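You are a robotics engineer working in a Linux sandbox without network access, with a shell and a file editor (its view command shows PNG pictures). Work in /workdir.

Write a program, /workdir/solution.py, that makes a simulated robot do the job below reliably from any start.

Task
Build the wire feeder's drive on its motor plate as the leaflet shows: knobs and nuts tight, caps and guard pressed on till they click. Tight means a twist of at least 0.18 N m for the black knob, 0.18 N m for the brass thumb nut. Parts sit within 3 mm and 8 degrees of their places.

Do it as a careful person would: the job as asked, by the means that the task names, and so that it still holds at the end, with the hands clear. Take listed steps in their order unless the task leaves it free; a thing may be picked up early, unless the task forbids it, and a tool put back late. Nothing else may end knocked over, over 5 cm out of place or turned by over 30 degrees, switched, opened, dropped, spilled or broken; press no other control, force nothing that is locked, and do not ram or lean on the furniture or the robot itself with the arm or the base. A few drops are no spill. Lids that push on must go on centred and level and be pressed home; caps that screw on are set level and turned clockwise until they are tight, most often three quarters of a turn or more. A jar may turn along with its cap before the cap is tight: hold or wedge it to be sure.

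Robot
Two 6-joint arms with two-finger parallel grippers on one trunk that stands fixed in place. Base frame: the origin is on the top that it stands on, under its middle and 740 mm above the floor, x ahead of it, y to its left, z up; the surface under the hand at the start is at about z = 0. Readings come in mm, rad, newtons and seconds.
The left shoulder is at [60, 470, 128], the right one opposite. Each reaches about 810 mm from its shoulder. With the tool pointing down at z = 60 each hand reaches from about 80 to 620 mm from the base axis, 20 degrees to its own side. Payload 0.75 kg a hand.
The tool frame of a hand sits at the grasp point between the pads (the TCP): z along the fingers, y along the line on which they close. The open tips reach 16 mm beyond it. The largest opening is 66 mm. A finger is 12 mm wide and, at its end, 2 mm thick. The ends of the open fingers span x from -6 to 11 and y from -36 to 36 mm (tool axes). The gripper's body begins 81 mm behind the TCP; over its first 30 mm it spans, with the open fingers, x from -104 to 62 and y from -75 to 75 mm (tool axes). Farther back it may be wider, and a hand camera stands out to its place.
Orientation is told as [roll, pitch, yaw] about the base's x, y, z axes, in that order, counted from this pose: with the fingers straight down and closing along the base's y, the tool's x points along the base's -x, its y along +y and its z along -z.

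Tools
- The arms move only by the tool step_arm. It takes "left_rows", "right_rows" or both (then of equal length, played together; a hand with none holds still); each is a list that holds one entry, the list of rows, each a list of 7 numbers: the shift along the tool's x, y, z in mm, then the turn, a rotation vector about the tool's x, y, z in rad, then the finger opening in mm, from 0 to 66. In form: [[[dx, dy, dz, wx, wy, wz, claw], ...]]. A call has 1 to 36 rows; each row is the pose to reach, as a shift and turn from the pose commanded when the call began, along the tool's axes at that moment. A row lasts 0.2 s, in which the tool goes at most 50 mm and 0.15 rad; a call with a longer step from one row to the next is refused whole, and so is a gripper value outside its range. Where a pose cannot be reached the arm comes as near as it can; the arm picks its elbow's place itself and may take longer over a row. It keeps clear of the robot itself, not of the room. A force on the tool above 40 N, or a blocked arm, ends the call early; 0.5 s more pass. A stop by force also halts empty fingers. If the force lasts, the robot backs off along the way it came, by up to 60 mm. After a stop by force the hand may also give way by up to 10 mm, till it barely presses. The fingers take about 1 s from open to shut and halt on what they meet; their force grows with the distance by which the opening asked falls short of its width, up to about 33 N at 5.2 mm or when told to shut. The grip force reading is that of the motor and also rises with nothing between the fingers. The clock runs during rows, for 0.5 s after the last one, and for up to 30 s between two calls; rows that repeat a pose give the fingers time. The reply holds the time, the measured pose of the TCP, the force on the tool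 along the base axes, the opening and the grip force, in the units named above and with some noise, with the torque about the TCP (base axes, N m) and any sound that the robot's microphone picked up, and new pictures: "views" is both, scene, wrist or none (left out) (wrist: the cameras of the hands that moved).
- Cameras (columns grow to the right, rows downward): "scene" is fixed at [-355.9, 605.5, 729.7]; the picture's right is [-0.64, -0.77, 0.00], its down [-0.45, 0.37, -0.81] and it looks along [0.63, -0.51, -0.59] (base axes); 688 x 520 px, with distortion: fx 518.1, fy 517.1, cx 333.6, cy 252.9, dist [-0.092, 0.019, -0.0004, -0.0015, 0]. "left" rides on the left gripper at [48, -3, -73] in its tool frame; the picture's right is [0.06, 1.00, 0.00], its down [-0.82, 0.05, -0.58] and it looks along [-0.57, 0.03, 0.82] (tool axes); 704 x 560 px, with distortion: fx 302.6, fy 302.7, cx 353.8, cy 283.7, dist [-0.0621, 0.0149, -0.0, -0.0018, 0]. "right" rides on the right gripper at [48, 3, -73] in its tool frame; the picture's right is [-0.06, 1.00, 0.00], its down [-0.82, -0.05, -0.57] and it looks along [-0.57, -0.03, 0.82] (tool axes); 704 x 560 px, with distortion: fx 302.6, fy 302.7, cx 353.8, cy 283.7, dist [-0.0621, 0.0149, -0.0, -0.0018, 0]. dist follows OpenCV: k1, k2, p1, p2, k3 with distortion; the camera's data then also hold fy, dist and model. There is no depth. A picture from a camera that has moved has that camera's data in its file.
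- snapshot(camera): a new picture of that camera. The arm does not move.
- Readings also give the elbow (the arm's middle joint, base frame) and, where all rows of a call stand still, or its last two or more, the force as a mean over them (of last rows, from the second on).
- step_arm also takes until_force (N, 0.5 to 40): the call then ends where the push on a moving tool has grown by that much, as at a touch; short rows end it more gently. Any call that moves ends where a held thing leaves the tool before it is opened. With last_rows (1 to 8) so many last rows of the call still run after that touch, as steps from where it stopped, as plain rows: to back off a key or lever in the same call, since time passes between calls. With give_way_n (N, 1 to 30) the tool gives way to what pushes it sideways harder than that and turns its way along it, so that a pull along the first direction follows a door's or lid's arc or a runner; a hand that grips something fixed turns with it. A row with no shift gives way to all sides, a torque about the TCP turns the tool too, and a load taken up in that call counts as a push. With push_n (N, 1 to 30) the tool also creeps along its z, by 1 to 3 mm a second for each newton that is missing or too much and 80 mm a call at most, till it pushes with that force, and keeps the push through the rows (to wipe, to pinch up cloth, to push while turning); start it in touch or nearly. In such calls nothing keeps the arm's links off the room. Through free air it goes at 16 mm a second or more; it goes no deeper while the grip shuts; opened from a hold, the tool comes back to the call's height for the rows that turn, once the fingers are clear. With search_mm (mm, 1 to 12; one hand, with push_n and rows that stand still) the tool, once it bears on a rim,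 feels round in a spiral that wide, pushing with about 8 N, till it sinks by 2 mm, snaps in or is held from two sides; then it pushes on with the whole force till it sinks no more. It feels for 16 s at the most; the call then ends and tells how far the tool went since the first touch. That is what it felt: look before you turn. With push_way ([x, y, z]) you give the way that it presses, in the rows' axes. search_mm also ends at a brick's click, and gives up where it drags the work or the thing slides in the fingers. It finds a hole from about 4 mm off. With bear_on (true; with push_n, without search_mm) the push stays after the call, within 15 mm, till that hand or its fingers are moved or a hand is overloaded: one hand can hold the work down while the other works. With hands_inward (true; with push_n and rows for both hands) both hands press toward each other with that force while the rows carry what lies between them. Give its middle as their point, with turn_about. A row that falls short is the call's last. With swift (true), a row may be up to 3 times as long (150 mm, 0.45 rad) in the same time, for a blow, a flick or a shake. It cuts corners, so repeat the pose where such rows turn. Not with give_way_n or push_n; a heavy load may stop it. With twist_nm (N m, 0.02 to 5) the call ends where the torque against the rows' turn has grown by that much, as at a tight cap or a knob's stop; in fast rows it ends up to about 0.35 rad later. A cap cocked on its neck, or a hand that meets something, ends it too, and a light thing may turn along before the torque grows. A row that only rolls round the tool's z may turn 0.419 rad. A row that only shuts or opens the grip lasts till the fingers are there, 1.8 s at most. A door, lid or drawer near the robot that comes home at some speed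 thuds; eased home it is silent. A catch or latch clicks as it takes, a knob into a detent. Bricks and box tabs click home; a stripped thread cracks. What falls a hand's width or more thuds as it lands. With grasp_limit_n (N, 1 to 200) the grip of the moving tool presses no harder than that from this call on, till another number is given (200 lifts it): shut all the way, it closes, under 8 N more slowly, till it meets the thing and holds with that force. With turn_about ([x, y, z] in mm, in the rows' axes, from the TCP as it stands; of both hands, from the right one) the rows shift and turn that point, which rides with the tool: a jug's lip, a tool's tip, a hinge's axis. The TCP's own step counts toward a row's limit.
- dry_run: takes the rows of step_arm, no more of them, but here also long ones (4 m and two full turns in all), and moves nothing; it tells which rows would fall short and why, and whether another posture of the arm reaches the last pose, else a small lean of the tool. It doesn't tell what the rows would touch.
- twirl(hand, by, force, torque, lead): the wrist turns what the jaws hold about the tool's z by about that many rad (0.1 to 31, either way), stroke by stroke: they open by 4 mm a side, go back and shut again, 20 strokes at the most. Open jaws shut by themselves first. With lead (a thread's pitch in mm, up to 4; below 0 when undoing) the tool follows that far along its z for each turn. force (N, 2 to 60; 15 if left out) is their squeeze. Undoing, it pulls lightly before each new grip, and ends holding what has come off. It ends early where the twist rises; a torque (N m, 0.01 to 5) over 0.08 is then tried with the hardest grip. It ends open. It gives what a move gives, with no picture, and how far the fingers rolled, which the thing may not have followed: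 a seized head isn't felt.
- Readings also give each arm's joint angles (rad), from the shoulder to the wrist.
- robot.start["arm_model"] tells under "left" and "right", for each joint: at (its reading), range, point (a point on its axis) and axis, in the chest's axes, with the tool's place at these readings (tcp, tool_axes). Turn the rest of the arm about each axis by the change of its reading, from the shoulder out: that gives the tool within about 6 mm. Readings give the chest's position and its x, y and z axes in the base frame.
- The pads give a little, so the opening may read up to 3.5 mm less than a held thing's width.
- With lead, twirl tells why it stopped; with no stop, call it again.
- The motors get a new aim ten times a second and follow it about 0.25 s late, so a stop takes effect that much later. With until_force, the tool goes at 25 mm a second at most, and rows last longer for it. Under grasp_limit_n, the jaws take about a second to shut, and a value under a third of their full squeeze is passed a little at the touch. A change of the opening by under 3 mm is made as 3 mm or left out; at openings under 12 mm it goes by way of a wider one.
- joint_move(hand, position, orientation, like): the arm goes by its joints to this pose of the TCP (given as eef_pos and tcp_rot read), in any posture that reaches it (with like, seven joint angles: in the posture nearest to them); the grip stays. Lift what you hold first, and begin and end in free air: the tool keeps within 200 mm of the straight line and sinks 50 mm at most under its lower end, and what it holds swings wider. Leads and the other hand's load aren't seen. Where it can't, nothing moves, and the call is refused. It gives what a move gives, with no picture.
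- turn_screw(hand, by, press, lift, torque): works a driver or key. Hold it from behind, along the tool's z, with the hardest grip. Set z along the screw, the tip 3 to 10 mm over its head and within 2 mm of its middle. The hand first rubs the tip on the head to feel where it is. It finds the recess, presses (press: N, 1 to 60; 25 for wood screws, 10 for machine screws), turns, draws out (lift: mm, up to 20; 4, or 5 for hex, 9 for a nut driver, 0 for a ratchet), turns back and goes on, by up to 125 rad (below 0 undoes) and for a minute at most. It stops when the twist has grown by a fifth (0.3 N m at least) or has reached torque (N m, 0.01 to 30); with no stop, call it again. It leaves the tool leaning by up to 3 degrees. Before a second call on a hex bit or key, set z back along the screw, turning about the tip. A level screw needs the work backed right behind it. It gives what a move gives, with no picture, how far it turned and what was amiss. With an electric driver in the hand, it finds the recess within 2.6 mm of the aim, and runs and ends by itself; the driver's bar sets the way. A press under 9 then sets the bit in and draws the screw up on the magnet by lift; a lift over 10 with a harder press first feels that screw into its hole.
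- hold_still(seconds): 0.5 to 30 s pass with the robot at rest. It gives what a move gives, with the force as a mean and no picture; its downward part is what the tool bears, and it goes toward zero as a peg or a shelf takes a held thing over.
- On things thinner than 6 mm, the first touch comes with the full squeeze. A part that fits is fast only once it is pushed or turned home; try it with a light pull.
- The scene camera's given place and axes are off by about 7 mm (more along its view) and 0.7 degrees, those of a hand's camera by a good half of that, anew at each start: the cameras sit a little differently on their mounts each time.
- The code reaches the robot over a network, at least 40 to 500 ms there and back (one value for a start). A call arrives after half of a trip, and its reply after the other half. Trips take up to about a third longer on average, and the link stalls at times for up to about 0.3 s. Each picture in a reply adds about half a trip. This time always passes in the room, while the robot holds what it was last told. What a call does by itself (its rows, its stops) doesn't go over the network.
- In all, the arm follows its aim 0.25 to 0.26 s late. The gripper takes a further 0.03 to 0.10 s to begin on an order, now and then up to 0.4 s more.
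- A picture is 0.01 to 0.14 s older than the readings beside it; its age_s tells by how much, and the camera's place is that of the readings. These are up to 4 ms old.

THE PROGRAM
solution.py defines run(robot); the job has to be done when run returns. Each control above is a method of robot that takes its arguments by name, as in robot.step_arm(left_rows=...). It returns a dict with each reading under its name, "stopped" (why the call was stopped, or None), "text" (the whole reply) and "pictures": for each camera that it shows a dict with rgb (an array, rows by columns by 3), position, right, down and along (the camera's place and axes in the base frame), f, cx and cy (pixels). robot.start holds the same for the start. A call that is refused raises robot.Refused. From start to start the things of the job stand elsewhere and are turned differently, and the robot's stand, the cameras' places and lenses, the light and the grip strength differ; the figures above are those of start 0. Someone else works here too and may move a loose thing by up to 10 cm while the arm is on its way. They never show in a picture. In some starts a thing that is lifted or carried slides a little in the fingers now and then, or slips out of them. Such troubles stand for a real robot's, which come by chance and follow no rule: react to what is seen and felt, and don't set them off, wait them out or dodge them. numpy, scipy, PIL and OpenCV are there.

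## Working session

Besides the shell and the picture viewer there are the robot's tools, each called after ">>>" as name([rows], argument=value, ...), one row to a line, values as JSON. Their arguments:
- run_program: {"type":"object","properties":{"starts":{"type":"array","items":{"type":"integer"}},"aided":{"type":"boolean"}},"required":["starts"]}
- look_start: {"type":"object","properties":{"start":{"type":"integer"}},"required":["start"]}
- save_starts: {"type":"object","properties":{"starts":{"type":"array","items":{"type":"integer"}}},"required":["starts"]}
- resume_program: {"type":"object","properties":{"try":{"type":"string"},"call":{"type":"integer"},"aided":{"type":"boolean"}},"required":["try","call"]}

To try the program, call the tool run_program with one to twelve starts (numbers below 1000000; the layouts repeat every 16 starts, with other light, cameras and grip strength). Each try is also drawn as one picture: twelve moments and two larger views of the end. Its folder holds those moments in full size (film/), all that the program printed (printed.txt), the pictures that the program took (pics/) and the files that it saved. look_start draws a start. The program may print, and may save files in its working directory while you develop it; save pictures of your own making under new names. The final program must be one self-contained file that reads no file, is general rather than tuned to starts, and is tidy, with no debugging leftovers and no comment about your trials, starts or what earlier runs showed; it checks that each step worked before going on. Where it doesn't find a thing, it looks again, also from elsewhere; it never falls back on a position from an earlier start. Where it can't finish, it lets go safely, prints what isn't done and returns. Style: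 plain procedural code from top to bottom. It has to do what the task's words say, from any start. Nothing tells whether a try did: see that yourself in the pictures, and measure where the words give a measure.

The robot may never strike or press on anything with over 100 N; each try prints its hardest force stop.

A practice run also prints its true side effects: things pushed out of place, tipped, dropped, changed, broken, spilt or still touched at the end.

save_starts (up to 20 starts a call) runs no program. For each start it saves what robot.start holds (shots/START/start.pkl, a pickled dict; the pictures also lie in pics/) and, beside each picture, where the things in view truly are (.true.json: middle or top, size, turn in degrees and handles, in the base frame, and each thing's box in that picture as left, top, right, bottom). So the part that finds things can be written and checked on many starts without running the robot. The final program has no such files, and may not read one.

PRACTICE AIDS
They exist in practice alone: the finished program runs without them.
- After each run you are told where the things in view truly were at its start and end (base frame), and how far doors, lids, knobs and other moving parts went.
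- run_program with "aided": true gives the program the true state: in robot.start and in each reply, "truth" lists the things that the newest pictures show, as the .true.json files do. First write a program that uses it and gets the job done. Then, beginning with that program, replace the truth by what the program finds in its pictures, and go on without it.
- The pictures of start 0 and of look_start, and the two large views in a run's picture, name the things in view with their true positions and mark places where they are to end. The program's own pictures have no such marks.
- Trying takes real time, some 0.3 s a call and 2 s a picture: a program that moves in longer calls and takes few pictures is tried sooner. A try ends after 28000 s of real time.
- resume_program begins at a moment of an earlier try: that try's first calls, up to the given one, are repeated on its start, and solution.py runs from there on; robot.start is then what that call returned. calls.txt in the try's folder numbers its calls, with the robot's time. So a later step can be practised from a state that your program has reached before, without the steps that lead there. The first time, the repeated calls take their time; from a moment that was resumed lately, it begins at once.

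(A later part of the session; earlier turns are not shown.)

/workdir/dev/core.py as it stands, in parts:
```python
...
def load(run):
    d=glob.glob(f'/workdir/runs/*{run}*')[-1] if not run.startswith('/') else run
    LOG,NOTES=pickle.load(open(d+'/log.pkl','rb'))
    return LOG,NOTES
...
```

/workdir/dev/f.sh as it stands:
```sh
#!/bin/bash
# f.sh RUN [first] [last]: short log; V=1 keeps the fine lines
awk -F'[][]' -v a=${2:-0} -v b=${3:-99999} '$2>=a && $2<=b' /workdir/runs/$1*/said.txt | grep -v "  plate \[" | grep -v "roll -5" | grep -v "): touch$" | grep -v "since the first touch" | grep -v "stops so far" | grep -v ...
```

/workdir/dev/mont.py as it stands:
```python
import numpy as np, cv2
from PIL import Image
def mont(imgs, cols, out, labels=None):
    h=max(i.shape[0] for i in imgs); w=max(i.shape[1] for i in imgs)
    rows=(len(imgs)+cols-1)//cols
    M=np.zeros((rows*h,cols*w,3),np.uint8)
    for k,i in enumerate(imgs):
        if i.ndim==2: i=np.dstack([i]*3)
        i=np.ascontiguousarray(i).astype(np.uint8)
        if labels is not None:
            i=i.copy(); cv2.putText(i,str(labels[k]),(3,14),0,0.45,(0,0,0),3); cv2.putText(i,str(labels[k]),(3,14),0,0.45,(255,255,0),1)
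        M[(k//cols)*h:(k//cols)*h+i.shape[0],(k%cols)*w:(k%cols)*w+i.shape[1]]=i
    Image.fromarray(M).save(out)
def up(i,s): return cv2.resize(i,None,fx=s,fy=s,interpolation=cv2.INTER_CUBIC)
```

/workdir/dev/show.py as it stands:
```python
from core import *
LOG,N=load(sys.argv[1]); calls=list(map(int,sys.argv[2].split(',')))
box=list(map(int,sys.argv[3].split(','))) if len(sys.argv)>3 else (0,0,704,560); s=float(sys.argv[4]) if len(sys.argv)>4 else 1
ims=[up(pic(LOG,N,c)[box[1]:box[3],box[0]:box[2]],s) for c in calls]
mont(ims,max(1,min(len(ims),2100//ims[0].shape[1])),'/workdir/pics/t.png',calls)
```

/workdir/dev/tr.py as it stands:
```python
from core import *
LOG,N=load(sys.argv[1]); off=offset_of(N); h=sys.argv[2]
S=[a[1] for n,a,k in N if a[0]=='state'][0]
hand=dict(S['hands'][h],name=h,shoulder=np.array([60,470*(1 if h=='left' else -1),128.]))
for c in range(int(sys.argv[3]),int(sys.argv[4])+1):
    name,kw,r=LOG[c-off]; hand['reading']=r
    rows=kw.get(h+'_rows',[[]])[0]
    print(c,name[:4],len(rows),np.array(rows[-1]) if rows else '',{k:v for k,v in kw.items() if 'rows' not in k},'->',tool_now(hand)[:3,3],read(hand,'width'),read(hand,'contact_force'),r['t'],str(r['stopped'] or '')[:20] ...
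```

>>> run_program(starts=[32,33,35,36,38,39,41,42,43,44,45,46])

```text
start 32: the program ran to its end; ended at 2095 s after 784 calls; force stops 1, the hardest at 46 N; side effects: none; picture: runs/029_start32/film.png
truly, at the start (base frame, mm): brass pinion middle [460.0, 466.0, 10.0], turned 3.0 degrees; blue inlet guide middle [431.0, 142.0, 14.0], turned 4.0 degrees; black middle guide middle [147.0, -109.0, 14.0], turned 175.0 degrees; brass outlet guide middle [181.0, -347.0, 14.0], turned -5.0 degrees; white gear middle [270.0, 351.0, 11.0], turned -32.0 degrees; yellow drive roll middle [378.0, 271.0, 6.0], turned 135.0 degrees; green pressure arm middle [483.0, 351.0, 16.0], turned -175.0 degrees; silver pressure roll middle [163.0, 234.0, 6.0], turned 1.0 degrees; white gear middle [189.0, -190.0, 11.0], turned -33.0 degrees; yellow drive roll middle [204.0, -97.0, 6.0], turned 17.0 degrees; green pressure arm middle [488.0, -270.0, 16.0], turned 56.0 degrees; silver pressure roll middle [278.0, -214.0, 6.0], turned -61.0 degrees; black knob middle [453.0, -28.0, 14.0], turned 66.0 degrees; red cap middle [450.0, 83.0, 7.0], turned 43.0 degrees; brass thumb nut middle [408.0, 445.0, 9.0], turned 134.0 degrees; black knob middle [368.0, -112.0, 14.0], turned 6.0 degrees
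truly, at the end (base frame, mm): brass pinion middle [237.0, 100.0, 60.0], turned -96.0 degrees; blue inlet guide middle [275.0, 171.0, 64.0], turned -90.0 degrees; black middle guide middle [275.0, 100.0, 64.0], turned -90.0 degrees; brass outlet guide middle [275.0, 29.0, 64.0], turned 89.0 degrees; white gear middle [256.0, 132.0, 61.0], turned -63.0 degrees; yellow drive roll middle [256.0, 132.0, 66.0], turned 79.0 degrees; green pressure arm middle [301.0, 152.0, 66.0], turned -110.0 degrees; silver pressure roll middle [294.0, 132.0, 66.0], turned -102.0 degrees; white gear middle [256.0, 68.0, 61.0], turned 13.0 degrees; yellow drive roll middle [256.0, 69.0, 66.0], turned -5.0 degrees; green pressure arm middle [302.0, 48.0, 66.0], turned 109.0 degrees; silver pressure roll middle [294.0, 69.0, 66.0], turned 174.0 degrees; black knob middle [256.0, 132.0, 86.0], turned 108.0 degrees; red cap middle [294.0, 132.0, 80.0], turned 49.0 degrees; brass thumb nut middle [309.0, 174.0, 83.0], turned 41.0 degrees; black knob middle [256.0, 68.0, 86.0], turned 63.0 degrees
The drive is built.
cpu 248 | [102] not inserted; [102] LOST white gear [259.37  69.55 120.4 ]; [102] search white gear [259.37  69.55  60.  ]; [228] not inserted; [228] LOST yellow drive roll [386.93 274.25 114.82]; [231] search yellow drive roll [386.93 274.25  10.  ]; [413] not inserted; [413] LOST green pressure arm [511.08 353.47 144.32]; [413] search green pressure arm [511.08 353.47  10.  ]; [544] not inserted; [550] search brass thumb nut [121.33   0.5   10.  ]; [664] not inserted; [664] LOST silver pressure roll [117.94   3.61 147.41]; [664] search silver pressure roll [117.94   3.61  10.  ]

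start 33: the program ran to its end; ended at 1682 s after 602 calls; force stops 0; side effects: none; picture: runs/029_start33/film.png
truly, at the start (base frame, mm): brass pinion middle [395.0, 297.0, 10.0], turned -176.0 degrees; blue inlet guide middle [354.0, 233.0, 14.0], turned 104.0 degrees; black middle guide middle [412.0, -36.0, 14.0], turned -141.0 degrees; brass outlet guide middle [256.0, -411.0, 14.0], turned 27.0 degrees; white gear middle [379.0, 441.0, 11.0], turned 53.0 degrees; yellow drive roll middle [195.0, 325.0, 6.0], turned -139.0 degrees; green pressure arm middle [310.0, -100.0, 16.0], turned -132.0 degrees; silver pressure roll middle [445.0, 331.0, 6.0], turned 84.0 degrees; white gear middle [382.0, -323.0, 11.0], turned 63.0 degrees; yellow drive roll middle [198.0, -97.0, 6.0], turned -149.0 degrees; green pressure arm middle [364.0, 116.0, 16.0], turned -105.0 degrees; silver pressure roll middle [-19.0, -249.0, 6.0], turned -6.0 degrees; black knob middle [111.0, 231.0, 14.0], turned 25.0 degrees; red cap middle [385.0, 21.0, 7.0], turned -172.0 degrees; brass thumb nut middle [200.0, 390.0, 9.0], turned 8.0 degrees; black knob middle [301.0, -249.0, 14.0], turned -159.0 degrees
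truly, at the end (base frame, mm): brass pinion middle [188.0, 50.0, 60.0], turned 121.0 degrees; blue inlet guide middle [225.0, 121.0, 64.0], turned -90.0 degrees; black middle guide middle [225.0, 50.0, 64.0], turned -90.0 degrees; brass outlet guide middle [225.0, -21.0, 64.0], turned 90.0 degrees; white gear middle [206.0, 82.0, 61.0], turned -6.0 degrees; yellow drive roll middle [206.0, 81.0, 66.0], turned -179.0 degrees; green pressure arm middle [252.0, -2.0, 66.0], turned 109.0 degrees; silver pressure roll middle [244.0, 82.0, 66.0], turned -55.0 degrees; white gear middle [206.0, 18.0, 61.0], turned 103.0 degrees; yellow drive roll middle [206.0, 18.0, 66.0], turned -128.0 degrees; green pressure arm middle [251.0, 102.0, 66.0], turned -110.0 degrees; silver pressure roll middle [244.0, 18.0, 66.0], turned 42.0 degrees; black knob middle [206.0, 82.0, 86.0], turned 55.0 degrees; red cap middle [244.0, 81.0, 80.0], turned -163.0 degrees; brass thumb nut middle [259.0, 124.0, 83.0], turned -40.0 degrees; black knob middle [206.0, 18.0, 86.0], turned -156.0 degrees
The drive is built.
cpu 192 | [515] search orange gear guard [ 422.76 -154.34   10.  ]; [538] search orange gear guard [121.26 -60.05  10.  ]; [564] search orange gear guard [381.06   2.07  10.  ]

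start 35: the program ran to its end; ended at 1573 s after 605 calls; force stops 0; side effects: none; picture: runs/029_start35/film.png
truly, at the start (base frame, mm): brass pinion middle [410.0, 355.0, 10.0], turned 70.0 degrees; blue inlet guide middle [117.0, 197.0, 14.0], turned 52.0 degrees; black middle guide middle [435.0, -315.0, 14.0], turned 75.0 degrees; brass outlet guide middle [235.0, -358.0, 14.0], turned -37.0 degrees; white gear middle [258.0, 246.0, 11.0], turned 159.0 degrees; yellow drive roll middle [407.0, -9.0, 6.0], turned -130.0 degrees; green pressure arm middle [398.0, -100.0, 16.0], turned -114.0 degrees; silver pressure roll middle [309.0, 67.0, 6.0], turned -155.0 degrees; white gear middle [377.0, -345.0, 11.0], turned -91.0 degrees; yellow drive roll middle [361.0, -443.0, 6.0], turned -33.0 degrees; green pressure arm middle [228.0, -430.0, 16.0], turned -135.0 degrees; silver pressure roll middle [81.0, -149.0, 6.0], turned -151.0 degrees; black knob middle [426.0, 164.0, 14.0], turned -61.0 degrees; red cap middle [108.0, 249.0, 7.0], turned -145.0 degrees; brass thumb nut middle [324.0, 1.0, 9.0], turned -116.0 degrees; black knob middle [225.0, -229.0, 14.0], turned -125.0 degrees
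truly, at the end (base frame, mm): blue inlet guide middle [225.0, 21.0, 64.0], turned -90.0 degrees; black middle guide middle [225.0, -50.0, 64.0], turned 90.0 degrees; brass outlet guide middle [225.0, -121.0, 64.0], turned 90.0 degrees; white gear middle [207.0, -18.0, 61.0], turned 128.0 degrees; yellow drive roll middle [207.0, -18.0, 66.0], turned -100.0 degrees; green pressure arm middle [252.0, 2.0, 66.0], turned -109.0 degrees; silver pressure roll middle [245.0, -18.0, 66.0], turned 154.0 degrees; white gear middle [206.0, -82.0, 61.0], turned -41.0 degrees; yellow drive roll middle [206.0, -82.0, 66.0], turned 89.0 degrees; green pressure arm middle [251.0, -102.0, 66.0], turned 109.0 degrees; silver pressure roll middle [244.0, -82.0, 66.0], turned -80.0 degrees; black knob middle [206.0, -18.0, 86.0], turned -103.0 degrees; red cap middle [244.0, -18.0, 80.0], turned -97.0 degrees; brass thumb nut middle [259.0, 24.0, 83.0], turned -129.0 degrees; black knob middle [206.0, -82.0, 86.0], turned 100.0 degrees; red cap middle [244.0, -81.0, 80.0], turned 42.0 degrees
The drive is built.
cpu 142 | [199] not inserted; [199] LOST yellow drive roll [ 328.87 -226.78  126.66]; [199] search yellow drive roll [ 328.87 -226.78   10.  ]

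start 36: the program ran to its end; ended at 1506 s after 554 calls; force stops 0; side effects: none; picture: runs/029_start36/film.png
truly, at the start (base frame, mm): brass pinion middle [231.0, 380.0, 10.0], turned 95.0 degrees; blue inlet guide middle [56.0, 162.0, 14.0], turned -178.0 degrees; black middle guide middle [459.0, -104.0, 14.0], turned 153.0 degrees; brass outlet guide middle [454.0, 77.0, 14.0], turned 132.0 degrees; white gear middle [520.0, 352.0, 11.0], turned -119.0 degrees; yellow drive roll middle [465.0, 219.0, 6.0], turned -139.0 degrees; green pressure arm middle [293.0, 279.0, 16.0], turned 145.0 degrees; silver pressure roll middle [385.0, 366.0, 6.0], turned 96.0 degrees; white gear middle [57.0, -105.0, 11.0], turned -113.0 degrees; yellow drive roll middle [505.0, -295.0, 6.0], turned 105.0 degrees; green pressure arm middle [150.0, -275.0, 16.0], turned 42.0 degrees; silver pressure roll middle [443.0, -400.0, 6.0], turned -22.0 degrees; black knob middle [288.0, 193.0, 14.0], turned 70.0 degrees; red cap middle [227.0, 156.0, 7.0], turned -112.0 degrees; brass thumb nut middle [105.0, 216.0, 9.0], turned -82.0 degrees; black knob middle [487.0, -222.0, 14.0], turned -39.0 degrees
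truly, at the end (base frame, mm): brass pinion middle [237.0, 0.0, 60.0], turned 34.0 degrees; blue inlet guide middle [275.0, 71.0, 64.0], turned -90.0 degrees; black middle guide middle [275.0, 0.0, 64.0], turned -90.0 degrees; brass outlet guide middle [275.0, -71.0, 64.0], turned 90.0 degrees; white gear middle [256.0, 32.0, 61.0], turned -170.0 degrees; yellow drive roll middle [256.0, 32.0, 66.0], turned 160.0 degrees; green pressure arm middle [301.0, 52.0, 66.0], turned -109.0 degrees; silver pressure roll middle [294.0, 32.0, 66.0], turned -44.0 degrees; white gear middle [257.0, -32.0, 61.0], turned -125.0 degrees; yellow drive roll middle [257.0, -32.0, 66.0], turned 174.0 degrees; green pressure arm middle [301.0, -52.0, 66.0], turned 109.0 degrees; silver pressure roll middle [294.0, -31.0, 66.0], turned 127.0 degrees; black knob middle [256.0, 32.0, 86.0], turned 27.0 degrees; red cap middle [294.0, 31.0, 80.0], turned -81.0 degrees; brass thumb nut middle [309.0, 74.0, 83.0], turned -82.0 degrees; black knob middle [256.0, -32.0, 86.0], turned -87.0 degrees
The drive is built.
cpu 115 |

start 38: the program ran to its end; ended at 2160 s after 748 calls; force stops 0; side effects: none; picture: runs/029_start38/film.png
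truly, at the start (base frame, mm): brass pinion middle [361.0, 199.0, 10.0], turned -115.0 degrees; blue inlet guide middle [477.0, 221.0, 14.0], turned 11.0 degrees; black middle guide middle [143.0, -148.0, 14.0], turned -131.0 degrees; brass outlet guide middle [523.0, -168.0, 14.0], turned -79.0 degrees; white gear middle [483.0, 335.0, 11.0], turned -115.0 degrees; yellow drive roll middle [171.0, -60.0, 6.0], turned 143.0 degrees; green pressure arm middle [454.0, 155.0, 16.0], turned -157.0 degrees; silver pressure roll middle [386.0, 363.0, 6.0], turned -31.0 degrees; white gear middle [218.0, -361.0, 11.0], turned 132.0 degrees; yellow drive roll middle [459.0, -171.0, 6.0], turned -113.0 degrees; green pressure arm middle [544.0, -253.0, 16.0], turned -83.0 degrees; silver pressure roll middle [351.0, -134.0, 6.0], turned 77.0 degrees; black knob middle [317.0, 356.0, 14.0], turned 141.0 degrees; red cap middle [317.0, 423.0, 7.0], turned -93.0 degrees; brass thumb nut middle [99.0, 349.0, 9.0], turned 97.0 degrees; black knob middle [66.0, -222.0, 14.0], turned -143.0 degrees
truly, at the end (base frame, mm): brass pinion middle [237.0, 100.0, 60.0], turned 150.0 degrees; blue inlet guide middle [275.0, 171.0, 64.0], turned -90.0 degrees; black middle guide middle [275.0, 100.0, 64.0], turned -90.0 degrees; brass outlet guide middle [275.0, 29.0, 64.0], turned 90.0 degrees; white gear middle [256.0, 132.0, 61.0], turned -156.0 degrees; yellow drive roll middle [256.0, 131.0, 66.0], turned 133.0 degrees; green pressure arm middle [302.0, 152.0, 66.0], turned -110.0 degrees; silver pressure roll middle [294.0, 132.0, 66.0], turned -171.0 degrees; white gear middle [256.0, 68.0, 61.0], turned -151.0 degrees; yellow drive roll middle [257.0, 67.0, 66.0], turned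 -64.0 degrees; green pressure arm middle [301.0, 48.0, 66.0], turned 109.0 degrees; silver pressure roll middle [294.0, 68.0, 66.0], turned -13.0 degrees; black knob middle [256.0, 132.0, 86.0], turned 120.0 degrees; red cap middle [294.0, 132.0, 80.0], turned -112.0 degrees; brass thumb nut middle [309.0, 174.0, 83.0], turned 90.0 degrees; black knob middle [256.0, 68.0, 86.0], turned -130.0 degrees
The drive is built.
cpu 224 | [116]   slid? [-3.2, 0.2, 0.7, -0.1, -17.6, -0.0] 0.53 SLID; [116] not inserted; [122] search brass pinion [142.    99.66  10.  ]; [419] mounted? green pressure arm True False; [419] search green pressure arm [308.67  26.93  60.  ]; [446]   slid? [-0.4, 0.1, -0.4, -0.8, 4.7, 1.7] 0.54 SLID; [715] TEXT ['heard: thud']; [715] not inserted; [715] LOST orange gear guard [124.77  39.76 178.31]; [715] search orange gear guard [124.77  39.76  10.  ]

start 39: the program ran to its end; ended at 1923 s after 707 calls; force stops 2, the hardest at 40 N; side effects: none; picture: runs/029_start39/film.png
truly, at the start (base frame, mm): brass pinion middle [180.0, 294.0, 10.0], turned 16.0 degrees; blue inlet guide middle [388.0, 181.0, 14.0], turned 170.0 degrees; black middle guide middle [224.0, -145.0, 14.0], turned 105.0 degrees; brass outlet guide middle [267.0, -306.0, 14.0], turned 104.0 degrees; white gear middle [475.0, 17.0, 11.0], turned 89.0 degrees; yellow drive roll middle [320.0, 283.0, 6.0], turned -66.0 degrees; green pressure arm middle [437.0, 100.0, 16.0], turned -98.0 degrees; silver pressure roll middle [471.0, 174.0, 6.0], turned 67.0 degrees; white gear middle [114.0, -343.0, 11.0], turned -135.0 degrees; yellow drive roll middle [390.0, -369.0, 6.0], turned -94.0 degrees; green pressure arm middle [471.0, -297.0, 16.0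], turned -53.0 degrees; silver pressure roll middle [405.0, -80.0, 6.0], turned 148.0 degrees; black knob middle [166.0, 158.0, 14.0], turned 138.0 degrees; red cap middle [510.0, -122.0, 7.0], turned 103.0 degrees; brass thumb nut middle [370.0, 54.0, 9.0], turned 168.0 degrees; black knob middle [98.0, -140.0, 14.0], turned -153.0 degrees
truly, at the end (base frame, mm): blue inlet guide middle [275.0, 71.0, 64.0], turned -92.0 degrees; black middle guide middle [275.0, 0.0, 64.0], turned 90.0 degrees; brass outlet guide middle [275.0, -71.0, 64.0], turned 90.0 degrees; white gear middle [256.0, 32.0, 61.0], turned 78.0 degrees; yellow drive roll middle [255.0, 32.0, 66.0], turned -122.0 degrees; green pressure arm middle [301.0, 52.0, 66.0], turned -109.0 degrees; silver pressure roll middle [294.0, 31.0, 66.0], turned -61.0 degrees; white gear middle [257.0, -32.0, 61.0], turned -96.0 degrees; yellow drive roll middle [257.0, -32.0, 66.0], turned -25.0 degrees; green pressure arm middle [302.0, -52.0, 66.0], turned 109.0 degrees; silver pressure roll middle [295.0, -32.0, 66.0], turned -100.0 degrees; black knob middle [256.0, 32.0, 86.0], turned 147.0 degrees; red cap middle [294.0, 31.0, 80.0], turned 81.0 degrees; brass thumb nut middle [309.0, 74.0, 83.0], turned -107.0 degrees; black knob middle [256.0, -32.0, 86.0], turned 168.0 degrees; red cap middle [294.0, -32.0, 80.0], turned 132.0 degrees
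The drive is built.
cpu 229 | [197] not inserted; [197] LOST brass outlet guide [ 268.04 -303.15  130.28]; [197] search brass outlet guide [ 268.04 -303.15   10.  ]; [240] not inserted; [240] LOST yellow drive roll [318.33 284.13 113.4 ]; [240] search yellow drive roll [318.33 284.13  10.  ]; [433] not inserted; [439] search brass thumb nut [140.13   1.55  10.  ]; [632] search orange gear guard [ 426.3  -177.85   10.  ]; [667]   slid? [4.5, 0.6, 4.0, -3.3, -13.6, 0.3] 0.73 SLID; [667] not inserted; [673] search orange gear guard [ 240.18 -222.17   10.  ]

start 41: the program ran to its end; ended at 1656 s after 640 calls; force stops 0; side effects: none; picture: runs/029_start41/film.png
truly, at the start (base frame, mm): brass pinion middle [206.0, 281.0, 10.0], turned 69.0 degrees; blue inlet guide middle [40.0, 75.0, 14.0], turned 177.0 degrees; black middle guide middle [332.0, -520.0, 14.0], turned 6.0 degrees; brass outlet guide middle [204.0, -309.0, 14.0], turned 119.0 degrees; white gear middle [389.0, 346.0, 11.0], turned 99.0 degrees; yellow drive roll middle [365.0, 9.0, 6.0], turned 56.0 degrees; green pressure arm middle [347.0, 90.0, 16.0], turned -61.0 degrees; silver pressure roll middle [436.0, -49.0, 6.0], turned 31.0 degrees; white gear middle [135.0, -144.0, 11.0], turned 73.0 degrees; yellow drive roll middle [215.0, -453.0, 6.0], turned -154.0 degrees; green pressure arm middle [465.0, -137.0, 16.0], turned 35.0 degrees; silver pressure roll middle [320.0, -379.0, 6.0], turned -63.0 degrees; black knob middle [510.0, 194.0, 14.0], turned -180.0 degrees; red cap middle [198.0, 125.0, 7.0], turned 112.0 degrees; brass thumb nut middle [237.0, 210.0, 9.0], turned -115.0 degrees; black knob middle [405.0, -206.0, 14.0], turned -12.0 degrees
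truly, at the end (base frame, mm): blue inlet guide middle [275.0, -29.0, 64.0], turned -90.0 degrees; black middle guide middle [275.0, -100.0, 64.0], turned 90.0 degrees; brass outlet guide middle [275.0, -171.0, 64.0], turned 90.0 degrees; white gear middle [257.0, -132.0, 61.0], turned -12.0 degrees; yellow drive roll middle [256.0, -68.0, 66.0], turned 84.0 degrees; green pressure arm middle [301.0, -47.0, 66.0], turned -110.0 degrees; silver pressure roll middle [294.0, -68.0, 66.0], turned -179.0 degrees; white gear middle [257.0, -68.0, 61.0], turned 62.0 degrees; yellow drive roll middle [257.0, -132.0, 66.0], turned -34.0 degrees; green pressure arm middle [302.0, -152.0, 66.0], turned 109.0 degrees; silver pressure roll middle [295.0, -132.0, 66.0], turned 77.0 degrees; black knob middle [256.0, -132.0, 86.0], turned 95.0 degrees; red cap middle [294.0, -68.0, 80.0], turned 62.0 degrees; brass thumb nut middle [309.0, -26.0, 83.0], turned -141.0 degrees; black knob middle [256.0, -68.0, 86.0], turned -17.0 degrees; red cap middle [295.0, -132.0, 80.0], turned -120.0 degrees
The drive is built.
cpu 173 | [87] search white gear [387.53 345.94  10.  ]; [489] search silver pressure roll [432. -44.  10.]

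start 42: the program ran to its end; ended at 1805 s after 669 calls; force stops 0; side effects: none; picture: runs/029_start42/film.png
truly, at the start (base frame, mm): brass pinion middle [274.0, 281.0, 10.0], turned 34.0 degrees; blue inlet guide middle [382.0, 256.0, 14.0], turned -51.0 degrees; black middle guide middle [212.0, -173.0, 14.0], turned -177.0 degrees; brass outlet guide middle [332.0, -63.0, 14.0], turned -82.0 degrees; white gear middle [331.0, 355.0, 11.0], turned -21.0 degrees; yellow drive roll middle [390.0, 511.0, 6.0], turned 63.0 degrees; green pressure arm middle [75.0, 97.0, 16.0], turned 62.0 degrees; silver pressure roll middle [428.0, 162.0, 6.0], turned 21.0 degrees; white gear middle [143.0, -68.0, 11.0], turned 96.0 degrees; yellow drive roll middle [487.0, 69.0, 6.0], turned 35.0 degrees; green pressure arm middle [474.0, -210.0, 16.0], turned 90.0 degrees; silver pressure roll middle [276.0, -363.0, 6.0], turned 66.0 degrees; black knob middle [321.0, 422.0, 14.0], turned 121.0 degrees; red cap middle [398.0, 418.0, 7.0], turned -124.0 degrees; brass thumb nut middle [210.0, 309.0, 9.0], turned 175.0 degrees; black knob middle [263.0, -89.0, 14.0], turned 15.0 degrees
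truly, at the end (base frame, mm): blue inlet guide middle [275.0, 171.0, 64.0], turned -90.0 degrees; black middle guide middle [275.0, 100.0, 64.0], turned 90.0 degrees; brass outlet guide middle [275.0, 29.0, 64.0], turned 90.0 degrees; white gear middle [257.0, 132.0, 61.0], turned -62.0 degrees; yellow drive roll middle [257.0, 133.0, 66.0], turned -38.0 degrees; green pressure arm middle [302.0, 152.0, 66.0], turned -110.0 degrees; silver pressure roll middle [294.0, 132.0, 66.0], turned -100.0 degrees; white gear middle [256.0, 68.0, 61.0], turned 116.0 degrees; yellow drive roll middle [257.0, 69.0, 66.0], turned -6.0 degrees; green pressure arm middle [301.0, 48.0, 66.0], turned 109.0 degrees; silver pressure roll middle [294.0, 69.0, 66.0], turned 10.0 degrees; black knob middle [256.0, 132.0, 86.0], turned 79.0 degrees; red cap middle [294.0, 132.0, 80.0], turned -143.0 degrees; brass thumb nut middle [309.0, 174.0, 83.0], turned 67.0 degrees; black knob middle [256.0, 68.0, 86.0], turned 63.0 degrees; red cap middle [294.0, 69.0, 80.0], turned 138.0 degrees
The drive is built.
cpu 194 | [469] search silver pressure roll [252. 216.  10.]; [484] search silver pressure roll [364. 120.  10.]; [508] search silver pressure roll [ 276. -364.   10.]

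start 43: the program ran to its end; ended at 1537 s after 557 calls; force stops 1, the hardest at 40 N; side effects: none; picture: runs/029_start43/film.png
truly, at the start (base frame, mm): brass pinion middle [277.0, 297.0, 10.0], turned -17.0 degrees; blue inlet guide middle [306.0, 524.0, 14.0], turned 127.0 degrees; black middle guide middle [186.0, -331.0, 14.0], turned 40.0 degrees; brass outlet guide middle [441.0, -262.0, 14.0], turned 81.0 degrees; white gear middle [213.0, 440.0, 11.0], turned 53.0 degrees; yellow drive roll middle [445.0, 117.0, 6.0], turned 144.0 degrees; green pressure arm middle [492.0, 391.0, 16.0], turned -11.0 degrees; silver pressure roll middle [436.0, 181.0, 6.0], turned -75.0 degrees; white gear middle [385.0, 7.0, 11.0], turned -166.0 degrees; yellow drive roll middle [361.0, -234.0, 6.0], turned -63.0 degrees; green pressure arm middle [259.0, -107.0, 16.0], turned 113.0 degrees; silver pressure roll middle [192.0, -71.0, 6.0], turned 3.0 degrees; black knob middle [360.0, 310.0, 14.0], turned -180.0 degrees; red cap middle [353.0, 461.0, 7.0], turned 2.0 degrees; brass thumb nut middle [136.0, 218.0, 9.0], turned 31.0 degrees; black knob middle [98.0, -150.0, 14.0], turned -103.0 degrees
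truly, at the end (base frame, mm): brass pinion middle [237.0, 100.0, 60.0], turned -79.0 degrees; blue inlet guide middle [275.0, 171.0, 64.0], turned -90.0 degrees; black middle guide middle [275.0, 100.0, 64.0], turned 90.0 degrees; brass outlet guide middle [275.0, 29.0, 64.0], turned 90.0 degrees; white gear middle [257.0, 132.0, 61.0], turned 11.0 degrees; yellow drive roll middle [257.0, 132.0, 66.0], turned 73.0 degrees; green pressure arm middle [301.0, 152.0, 66.0], turned -109.0 degrees; silver pressure roll middle [295.0, 132.0, 66.0], turned 165.0 degrees; white gear middle [257.0, 68.0, 61.0], turned -177.0 degrees; yellow drive roll middle [257.0, 68.0, 66.0], turned -15.0 degrees; green pressure arm middle [302.0, 48.0, 66.0], turned 109.0 degrees; silver pressure roll middle [295.0, 69.0, 66.0], turned -121.0 degrees; black knob middle [256.0, 132.0, 86.0], turned 113.0 degrees; red cap middle [294.0, 131.0, 80.0], turned -19.0 degrees; brass thumb nut middle [309.0, 174.0, 83.0], turned 27.0 degrees; black knob middle [256.0, 68.0, 86.0], turned -171.0 degrees
The drive is built.
cpu 139 |

start 44: the program ran to its end; ended at 3068 s after 811 calls; force stops 0; side effects: none; picture: runs/029_start44/film.png
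truly, at the start (base frame, mm): brass pinion middle [373.0, 122.0, 10.0], turned -159.0 degrees; blue inlet guide middle [441.0, 109.0, 14.0], turned 63.0 degrees; black middle guide middle [133.0, -214.0, 14.0], turned -117.0 degrees; brass outlet guide middle [270.0, -451.0, 14.0], turned 78.0 degrees; white gear middle [175.0, 357.0, 11.0], turned -75.0 degrees; yellow drive roll middle [304.0, 108.0, 6.0], turned 146.0 degrees; green pressure arm middle [368.0, 230.0, 16.0], turned 98.0 degrees; silver pressure roll middle [61.0, 114.0, 6.0], turned 107.0 degrees; white gear middle [336.0, -214.0, 11.0], turned 73.0 degrees; yellow drive roll middle [311.0, -334.0, 6.0], turned 24.0 degrees; green pressure arm middle [411.0, -24.0, 16.0], turned 123.0 degrees; silver pressure roll middle [219.0, -355.0, 6.0], turned 114.0 degrees; black knob middle [196.0, 234.0, 14.0], turned -178.0 degrees; red cap middle [436.0, 388.0, 7.0], turned 128.0 degrees; brass thumb nut middle [369.0, 41.0, 9.0], turned -79.0 degrees; black knob middle [199.0, -278.0, 14.0], turned -86.0 degrees
truly, at the end (base frame, mm): brass pinion middle [187.0, -50.0, 60.0], turned 152.0 degrees; blue inlet guide middle [225.0, 21.0, 64.0], turned -90.0 degrees; black middle guide middle [225.0, -50.0, 64.0], turned -90.0 degrees; brass outlet guide middle [221.0, -121.0, 63.0], turned 90.0 degrees; white gear middle [206.0, -18.0, 61.0], turned -104.0 degrees; yellow drive roll middle [206.0, -18.0, 66.0], turned 116.0 degrees; green pressure arm middle [252.0, 2.0, 66.0], turned -109.0 degrees; silver pressure roll middle [245.0, -18.0, 66.0], turned 37.0 degrees; white gear middle [207.0, -82.0, 61.0], turned 103.0 degrees; yellow drive roll middle [207.0, -81.0, 66.0], turned 83.0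 degrees; green pressure arm middle [251.0, -102.0, 66.0], turned 109.0 degrees; silver pressure roll middle [245.0, -81.0, 66.0], turned -128.0 degrees; black knob middle [206.0, -18.0, 86.0], turned 149.0 degrees; red cap middle [245.0, -19.0, 80.0], turned -115.0 degrees; brass thumb nut middle [259.0, 24.0, 83.0], turned -151.0 degrees; black knob middle [206.0, -82.0, 86.0], turned -111.0 degrees
Not done: brass outlet guide
cpu 765 | [210] search black knob [ 204. -288.   10.]; [322] search green pressure arm [366.78 231.72  10.  ]; [525]   slid? [4.7, 0.3, -5.2, 0.3, 8.0, -0.0] 0.63 SLID; [527]   slid? [3.3, 0.2, 10.6, 0.1, -22.4, 0.0] 0.61 SLID; [527] not inserted; [530]   slid? [-12.1, -0.3, -1.0, 0.2, 25.2, -0.1] 0.79 SLID; [534] search red cap [98.53 78.06 10.  ]; [637] search brass outlet guide [ 228.22 -119.16   60.  ]; [644] search brass outlet guide [ 224.51 -118.86   60.  ]; [651] search brass outlet guide [ 224.44 -117.24   60.  ]; [660] search brass outlet guide [ 223.52 -118.54   60.  ]; [667] search brass outlet guide [ 224.36 -117.59   60.  ]; [674] search brass outlet guide [ 223.75 -118.13   60.  ]; [681] search brass outlet guide [ 224.44 -117.86   60.  ]; [687] search brass outlet guide [ 223.38 -117.65   60.  ]; [696] search brass outlet guide [ 223.85 -119.42   60.  ]; [703] search brass outlet g

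start 45: the program ran to its end; ended at 3481 s after 909 calls; force stops 0; side effects: none; picture: runs/029_start45/film.png
truly, at the start (base frame, mm): brass pinion middle [241.0, 102.0, 10.0], turned -159.0 degrees; blue inlet guide middle [316.0, 359.0, 14.0], turned 19.0 degrees; black middle guide middle [290.0, -151.0, 14.0], turned -173.0 degrees; brass outlet guide middle [238.0, -516.0, 14.0], turned -162.0 degrees; white gear middle [79.0, 107.0, 11.0], turned 49.0 degrees; yellow drive roll middle [354.0, 136.0, 6.0], turned 68.0 degrees; green pressure arm middle [145.0, 326.0, 16.0], turned 27.0 degrees; silver pressure roll middle [195.0, 192.0, 6.0], turned 84.0 degrees; white gear middle [367.0, -4.0, 11.0], turned -125.0 degrees; yellow drive roll middle [78.0, -339.0, 6.0], turned -146.0 degrees; green pressure arm middle [451.0, -431.0, 16.0], turned 111.0 degrees; silver pressure roll middle [176.0, -304.0, 6.0], turned 101.0 degrees; black knob middle [291.0, 185.0, 14.0], turned -108.0 degrees; red cap middle [0.0, 255.0, 7.0], turned -17.0 degrees; brass thumb nut middle [254.0, 329.0, 9.0], turned -61.0 degrees; black knob middle [205.0, -436.0, 14.0], turned -158.0 degrees
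truly, at the end (base frame, mm): brass pinion middle [137.0, -50.0, 60.0], turned 162.0 degrees; blue inlet guide middle [175.0, 21.0, 64.0], turned -90.0 degrees; black middle guide middle [175.0, -50.0, 64.0], turned -90.0 degrees; brass outlet guide middle [175.0, -121.0, 64.0], turned 90.0 degrees; white gear middle [157.0, -18.0, 61.0], turned 56.0 degrees; yellow drive roll middle [157.0, -18.0, 66.0], turned 29.0 degrees; green pressure arm middle [145.0, 326.0, 16.0], turned 27.0 degrees; silver pressure roll middle [195.0, 192.0, 6.0], turned 84.0 degrees; white gear middle [156.0, -82.0, 61.0], turned -105.0 degrees; yellow drive roll middle [73.0, -419.0, 6.0], turned -145.0 degrees; green pressure arm middle [451.0, -431.0, 16.0], turned 111.0 degrees; silver pressure roll middle [176.0, -304.0, 6.0], turned 101.0 degrees; black knob middle [291.0, 185.0, 14.0], turned -108.0 degrees; red cap middle [0.0, 255.0, 7.0], turned -17.0 degrees; brass thumb nut middle [254.0, 329.0, 9.0], turned -61.0 degrees; black knob middle [205.0, -436.0, 14.0], turned -158.0 degrees
Not done: yellow drive roll, black knob, black knob, green pressure arm, green pressure arm, brass thumb nut, brass thumb nut, silver pressure roll, silver pressure roll, red cap, red cap, orange gear guard
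cpu 714 | [194] search yellow drive roll [  80.02 -339.79   10.  ]; [211] search yellow drive roll [60. -8. 10.]; [218] search yellow drive roll [ 260. -336.   10.]; [233] search yellow drive roll [60.  4. 10.]; [239] search yellow drive roll [51.26 13.66 10.  ]; [262] search yellow drive roll [52. 12. 10.]; [269] search yellow drive roll [136. -96.  60.]; [288] search yellow drive roll [256. -32.  10.]; [303] search yellow drive roll [180.  -4.  60.]; [328] search yellow drive roll [ 452. -412.   10.]; [335] search yellow drive roll [ 260. -316.   10.]; [343] search yellow drive roll [ 264.28 -316.86   10.  ]; [358] search yellow drive roll [280. -92.  10.]; [367] search yellow drive roll [ 156. -120.   60.]; [381] search yellow drive roll [280. -32.  10.]; [388] search yellow drive roll [60. 12. 10.]; [395] search yellow drive roll [52.45 10.18 10.  ]; [410] search yellow drive roll [ 136. -100.

start 46: the program ran to its end; ended at 1651 s after 615 calls; force stops 0; side effects: none; picture: runs/029_start46/film.png
truly, at the start (base frame, mm): brass pinion middle [383.0, 219.0, 10.0], turned -63.0 degrees; blue inlet guide middle [461.0, 470.0, 14.0], turned 16.0 degrees; black middle guide middle [485.0, 88.0, 14.0], turned -81.0 degrees; brass outlet guide middle [231.0, -79.0, 14.0], turned -139.0 degrees; white gear middle [443.0, 206.0, 11.0], turned 6.0 degrees; yellow drive roll middle [349.0, 286.0, 6.0], turned 57.0 degrees; green pressure arm middle [238.0, 418.0, 16.0], turned 160.0 degrees; silver pressure roll middle [339.0, 377.0, 6.0], turned 4.0 degrees; white gear middle [96.0, -70.0, 11.0], turned 145.0 degrees; yellow drive roll middle [319.0, -114.0, 6.0], turned 16.0 degrees; green pressure arm middle [486.0, -164.0, 16.0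], turned 12.0 degrees; silver pressure roll middle [329.0, -347.0, 6.0], turned -145.0 degrees; black knob middle [134.0, 269.0, 14.0], turned 31.0 degrees; red cap middle [360.0, 490.0, 7.0], turned -27.0 degrees; brass thumb nut middle [255.0, 317.0, 9.0], turned -149.0 degrees; black knob middle [118.0, -205.0, 14.0], turned -71.0 degrees
truly, at the end (base frame, mm): brass pinion middle [238.0, 100.0, 60.0], turned -125.0 degrees; blue inlet guide middle [275.0, 171.0, 64.0], turned -87.0 degrees; black middle guide middle [275.0, 100.0, 64.0], turned -90.0 degrees; brass outlet guide middle [275.0, 29.0, 64.0], turned 91.0 degrees; white gear middle [256.0, 132.0, 61.0], turned -15.0 degrees; yellow drive roll middle [257.0, 132.0, 66.0], turned 6.0 degrees; green pressure arm middle [301.0, 152.0, 66.0], turned -109.0 degrees; silver pressure roll middle [295.0, 132.0, 66.0], turned -138.0 degrees; white gear middle [256.0, 68.0, 61.0], turned 164.0 degrees; yellow drive roll middle [256.0, 67.0, 66.0], turned 34.0 degrees; green pressure arm middle [302.0, 48.0, 66.0], turned 109.0 degrees; silver pressure roll middle [295.0, 69.0, 66.0], turned 152.0 degrees; black knob middle [256.0, 132.0, 86.0], turned 10.0 degrees; red cap middle [294.0, 132.0, 80.0], turned -67.0 degrees; brass thumb nut middle [309.0, 174.0, 83.0], turned 145.0 degrees; black knob middle [256.0, 68.0, 86.0], turned -88.0 degrees
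The drive is built.
cpu 137 |
```

```bash
cd /workdir; cat > dev/g.sh <<'EOF'
#!/bin/bash
# g.sh RUN [first] [last]: only the unusual lines
/workdir/dev/f.sh "$@" | grep -Ev "direct|True True|\] pick |shift (left|right)|put_down|torque grew|heard: snap|\] press|felt|jumped|look_at"
EOF
chmod +x dev/g.sh; W=150 dev/g.sh 029_start44 | head -40; echo; V=1 W=190 dev/f.sh 029_start45 180 215
```

```text
[60] [220.0 -47.3 50. 0. 0. 0. ] [0, 0, 0, 0, 0, 0, 0, 0, 0, 0, 0, 0]
[60] [0, 0, 0, 0, 0, 0, 0, 0, 0, 0, 0, 0]
[210] search black knob [204. -288. 10.]
[218] stray black knob [202.5 -275.0 12.9] [0, 0.8, 0.8, 1.7, 0, 0.8, 0.8, 1.7, 0, 0.8, 0.8, 1.7]
[322] search green pressure arm [366.7 231.7 10. ]
[335] stray green pressure arm [363.1 323.2 15.6] [0, 0.5, 0.7, 1.4, 0, 0.5, 0.7, 1.4, 173, 0.5, 0.4, 0.6]
[525] slid? [4.7, 0.3, -5.2, 0.3, 8.0, -0.0] 0.6 SLID
[527] slid? [3.3, 0.2, 10.6, 0.1, -22.4, 0.0] 0.6 SLID
[527] not inserted
[530] slid? [-12.1, -0.3, -1.0, 0.2, 25.2, -0.1] 0.7 SLID
[534] search red cap [98.5 78.0 10. ]
[543] stray red cap [98.4 77.3 6. ] [1, 0.6, 0.9, 1.6, 0, 0.6, 0.9, 1.6, 15, 0.6, 0.7, 1.3]
[637] search brass outlet guide [228.2 -119.1 60. ]
[644] stray brass outlet guide [224.5 -118.8 62.0] [57, 0.5, 0.8, 1.3, 57, 0.5, 0.8, 1.3, 124, 0.5, 0.6, 1.1]
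[644] rescue brass outlet guide -inf None
[644] search brass outlet guide [224.5 -118.8 60. ]
[651] stray brass outlet guide [224.4 -117.2 62.8] [57, 0.6, 0.6, 1.3, 122, 0.6, 0.5, 1.1, 123, 0.6, 0.5, 1.1]
[651] rescue brass outlet guide -inf None
[651] search brass outlet guide [224.4 -117.2 60. ]
[660] stray brass outlet guide [223.5 -118.5 63.4] [56, 0.4, 0.7, 1.1, 57, 0.4, 0.6, 1.1, 56, 0.4, 0.5, 1.0]
[660] rescue brass outlet guide -inf None
[660] search brass outlet guide [223.5 -118.5 60. ]
[667] stray brass outlet guide [224.3 -117.5 62.3] [57, 0.6, 0.6, 1.3, 57, 0.6, 0.6, 1.3, 57, 0.6, 0.6, 1.3]
[667] rescue brass outlet guide -inf None
[667] search brass outlet guide [224.3 -117.5 60. ]
[674] stray brass outlet guide [223.7 -118.1 63.2] [56, 0.5, 0.6, 1.2, 53, 0.5, 0.6, 1.1, 5, 0.4, 0.6, 1.0]
[674] rescue brass outlet guide -inf None
[674] search brass outlet guide [223.7 -118.1 60. ]
[681] stray brass outlet guide [224.4 -117.8 62.9 ] [56, 0.6, 0.7, 1.3, 57, 0.5, 0.7, 1.3, 123, 0.5, 0.5, 1.1]
[681] rescue brass outlet guide -inf None
[681] search brass outlet guide [224.4 -117.8 60. ]
[687] stray brass outlet guide [223.3 -117.6 63.8] [56, 0.3, 0.6, 1.0, 56, 0.3, 0.6, 1.0, 66, 0.3, 0.6, 1.0]
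[687] rescue brass outlet guide -inf None
[687] search brass outlet guide [223.3 -117.6 60. ]
[696] stray brass outlet guide [223.8 -119.4 62.1] [57, 0.4, 0.7, 1.2, 55, 0.4, 0.7, 1.1, 55, 0.4, 0.7, 1.1]
[696] rescue brass outlet guide -inf None
[696] search brass outlet guide [223.8 -119.4 60. ]
[703] stray brass outlet guide [224.3 -117.6 63.0] [57, 0.6, 0.7, 1.3, 57, 0.6, 0.7, 1.3, 57, 0.6, 0.7, 1.3]
[703] rescue brass outlet guide -inf None
[703] search brass outlet guide [224.3 -117.6 60. ]

[181] at grip [1.4 -0.1 1.3] 0.8
[182] width 37.5 37.4
[185] held [-0.2, 0.1, -0.3, 0.1, 0.2, 0.0] 0.8 0.8
[185] offset [1.8 1.8 32.5 0.3 0.1 0.5 ]
[186] lined [0.0 -0.2 31.7]
[187] down [0.2 -0.3 -0.4] [-1.2, -1.8, 1.1]
[188] held [-0.0, 0.0, 0.1, 0.1, 0.5, -0.0] 0.7 0.8
[188] slid? [-0.1, -0.0, 0.2, 0.3, 0.5, -0.0] 0.7 
[188] offset [0.2 -0.3 -0.9 0.0 -0.1 0.4]
[191] examine yellow drive roll [-0.0, -0.3, -1.1, -0.1, -0.1, -0.0, 0.8] [-0.0, -0.0, -0.5, 0.5, -0.1, -0.0, 0.8] [0.0, 1.0, 0.4, 4.8, -0.2, -0.0, 0.7]
[191] mounted? yellow drive roll True True
[191] shift right
[194] pick yellow drive roll right [80.0 -339.7 6.0] []
[194] search yellow drive roll [80.0 -339.7 10. ]
[196] TEXT ["right hand out of reach, approached as far as the arm can: row 21 row 21: the arm would meet the robot's body; short by 22.0 mm and 0.0 rad"]
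[202] TEXT ["right hand out of reach, approached as far as the arm can: row 16 row 16: the arm would meet the robot's body; short by 23.0 mm and 0.0 rad"]
[211] search yellow drive roll [60. -8. 10.]
```

```bash
cd /workdir/dev; python3 tr.py 029_start45 right 191 204 | cut -c1-190; python3 - <<'EOF'
from core import *
LOG,N=load('029_start45'); print([i for i in range(185,215) if LOG[i][2].get('pictures')])
LOG,N=load('029_start44'); print([(n-1,len(a[1]['mounted'])) for n,a,k in N if a[0]=='state'])
EOF
python3 show.py 029_start45 194,197,200,203 0,0,704,560 0.72
```

```text
191 step 0  {'views': 'wrist'} -> [ 325.96 -448.92  201.46] 66.0 [0.4, 0.1, 0.1] 477.8  
192 step 0  {} -> [ 325.96 -449.02  201.46] 66.0 [0.1, 0.4, -0.3] 486.7  
193 step 34 [237.11 138.64 131.7    0.15   0.25  -2.07  44.4 ] {} -> [  79.97 -323.79   74.78] 43.9 [0.5, 0.4, 1.4] 494.6  
194 step 1 [ 0.   0.   0.   0.   0.   0.  44.4] {'views': 'wrist'} -> [  79.87 -323.89   74.58] 43.9 [0.2, -0.1, 1.7] 495.3  
195 step 36 [  75.42 -190.27  -66.47    0.54   -0.31    2.47   66.  ] {} -> [ 276.19 -270.95  127.53] 66.0 [-1.2, -2.0, -1.2] 505.2  
196 step 23 [ 210.05 -124.41  -45.19   -0.     -0.04    0.15   66.  ] {} -> [  42.47 -321.85   97.93] 66.0 [-1.1, -0.1, 1.7] 510.0  
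197 step 1 [ 0.  0.  0.  0.  0.  0. 66.] {'views': 'wrist'} -> [  42.47 -321.96   97.73] 66.0 [0.3, 1.1, 1.2] 510.8  
198 step 36 [-155.36  147.18   57.22   -0.43    0.48   -2.11   66.  ] {} -> [ 254.8  -266.35  126.91] 66.0 [1.5, 3.1, 0.1] 520.1  
199 step 14 [ 30.05 173.22  63.33  -0.     0.03  -0.    66.  ] {} -> [  82.41 -320.56   81.29] 66.0 [0.8, 0.2, 1.3] 523.5  
200 step 1 [ 0.  0.  0.  0.  0.  0. 66.] {'views': 'wrist'} -> [  82.41 -320.67   81.19] 66.0 [-0.1, 0.2, 1.8] 524.3  
201 step 36 [ -27.46 -193.09  -66.67    0.37   -0.5     2.12   66.  ] {} -> [ 274.24 -263.13  129.57] 66.0 [0.5, 2.2, 0.8] 533.8  
202 step 18 [ 181.89 -154.93  -44.93    0.     -0.03   -0.01   66.  ] {} -> [  43.56 -322.36   97.93] 66.0 [-0.3, 0.2, 0.7] 537.5  
203 step 1 [ 0.  0.  0.  0.  0.  0. 66.] {'views': 'wrist'} -> [  43.67 -322.56   97.73] 66.0 [0.2, 0.9, 1.5] 538.3  
204 step 36 [-101.54  137.37   26.32   -0.87    0.58   -2.63   66.  ] {} -> [ 194.22 -248.7   124.66] 66.0 [-0.8, -2.1, -0.7] 547.5  
[185, 188, 191, 194, 197, 200, 203, 206, 209, 211, 214]
[(60, 0), (78, 1), (94, 2), (113, 3), (130, 4), (148, 5), (166, 6), (185, 7), (203, 8), (277, 9), (317, 10), (365, 11), (388, 12), (431, 13), (474, 14), (490, 15), (511, 16), (574, 17), (597, 18), (810, 18)]
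```

View /workdir/pics/t.png

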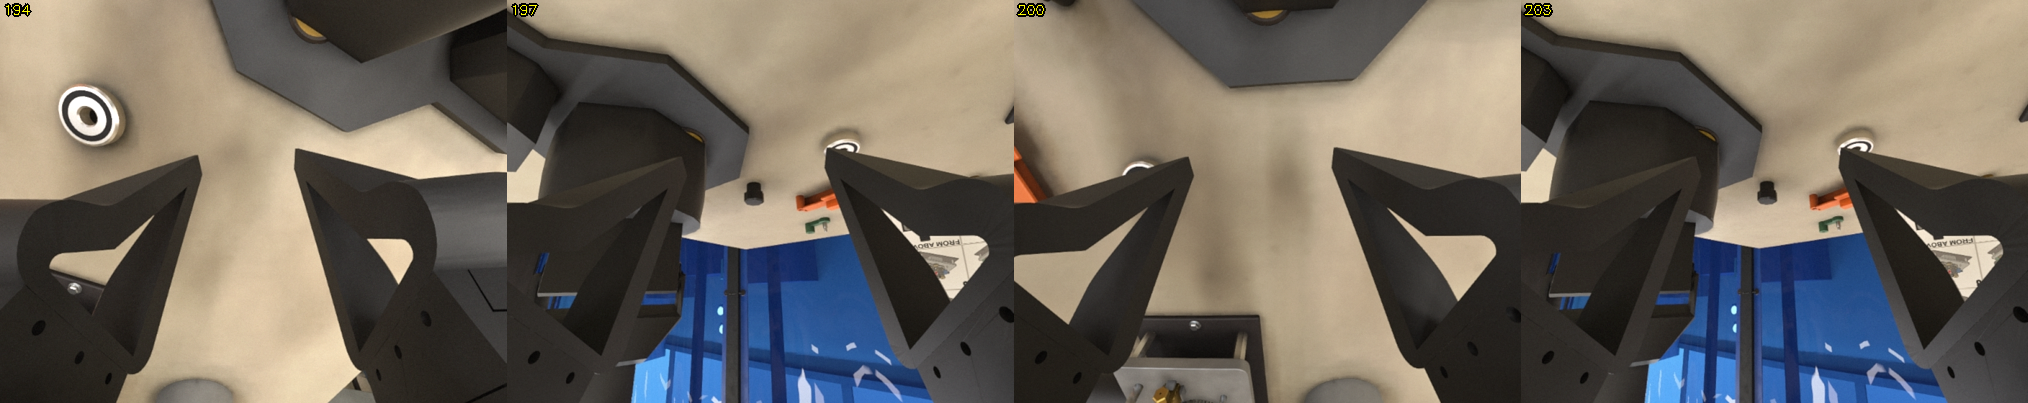

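```bash
ls /workdir/runs/029_start45/film /workdir/runs/029_start45/pics | head -30
```

```text
/workdir/runs/029_start45/film:
00_0s.png
01_54s.png
02_151s.png
03_277s.png
04_433s.png
05_881s.png
06_1094s.png
07_1510s.png
08_1874s.png
09_2326s.png
10_3195s.png
11_3481s.png

/workdir/runs/029_start45/pics:
000_left.json
000_left.png
000_right.json
000_right.png
000_scene.json
000_scene.png
005_right.json
005_right.png
008_right.json
008_right.png
011_right.json
011_right.png
013_right.json
013_right.png
016_right.json
```

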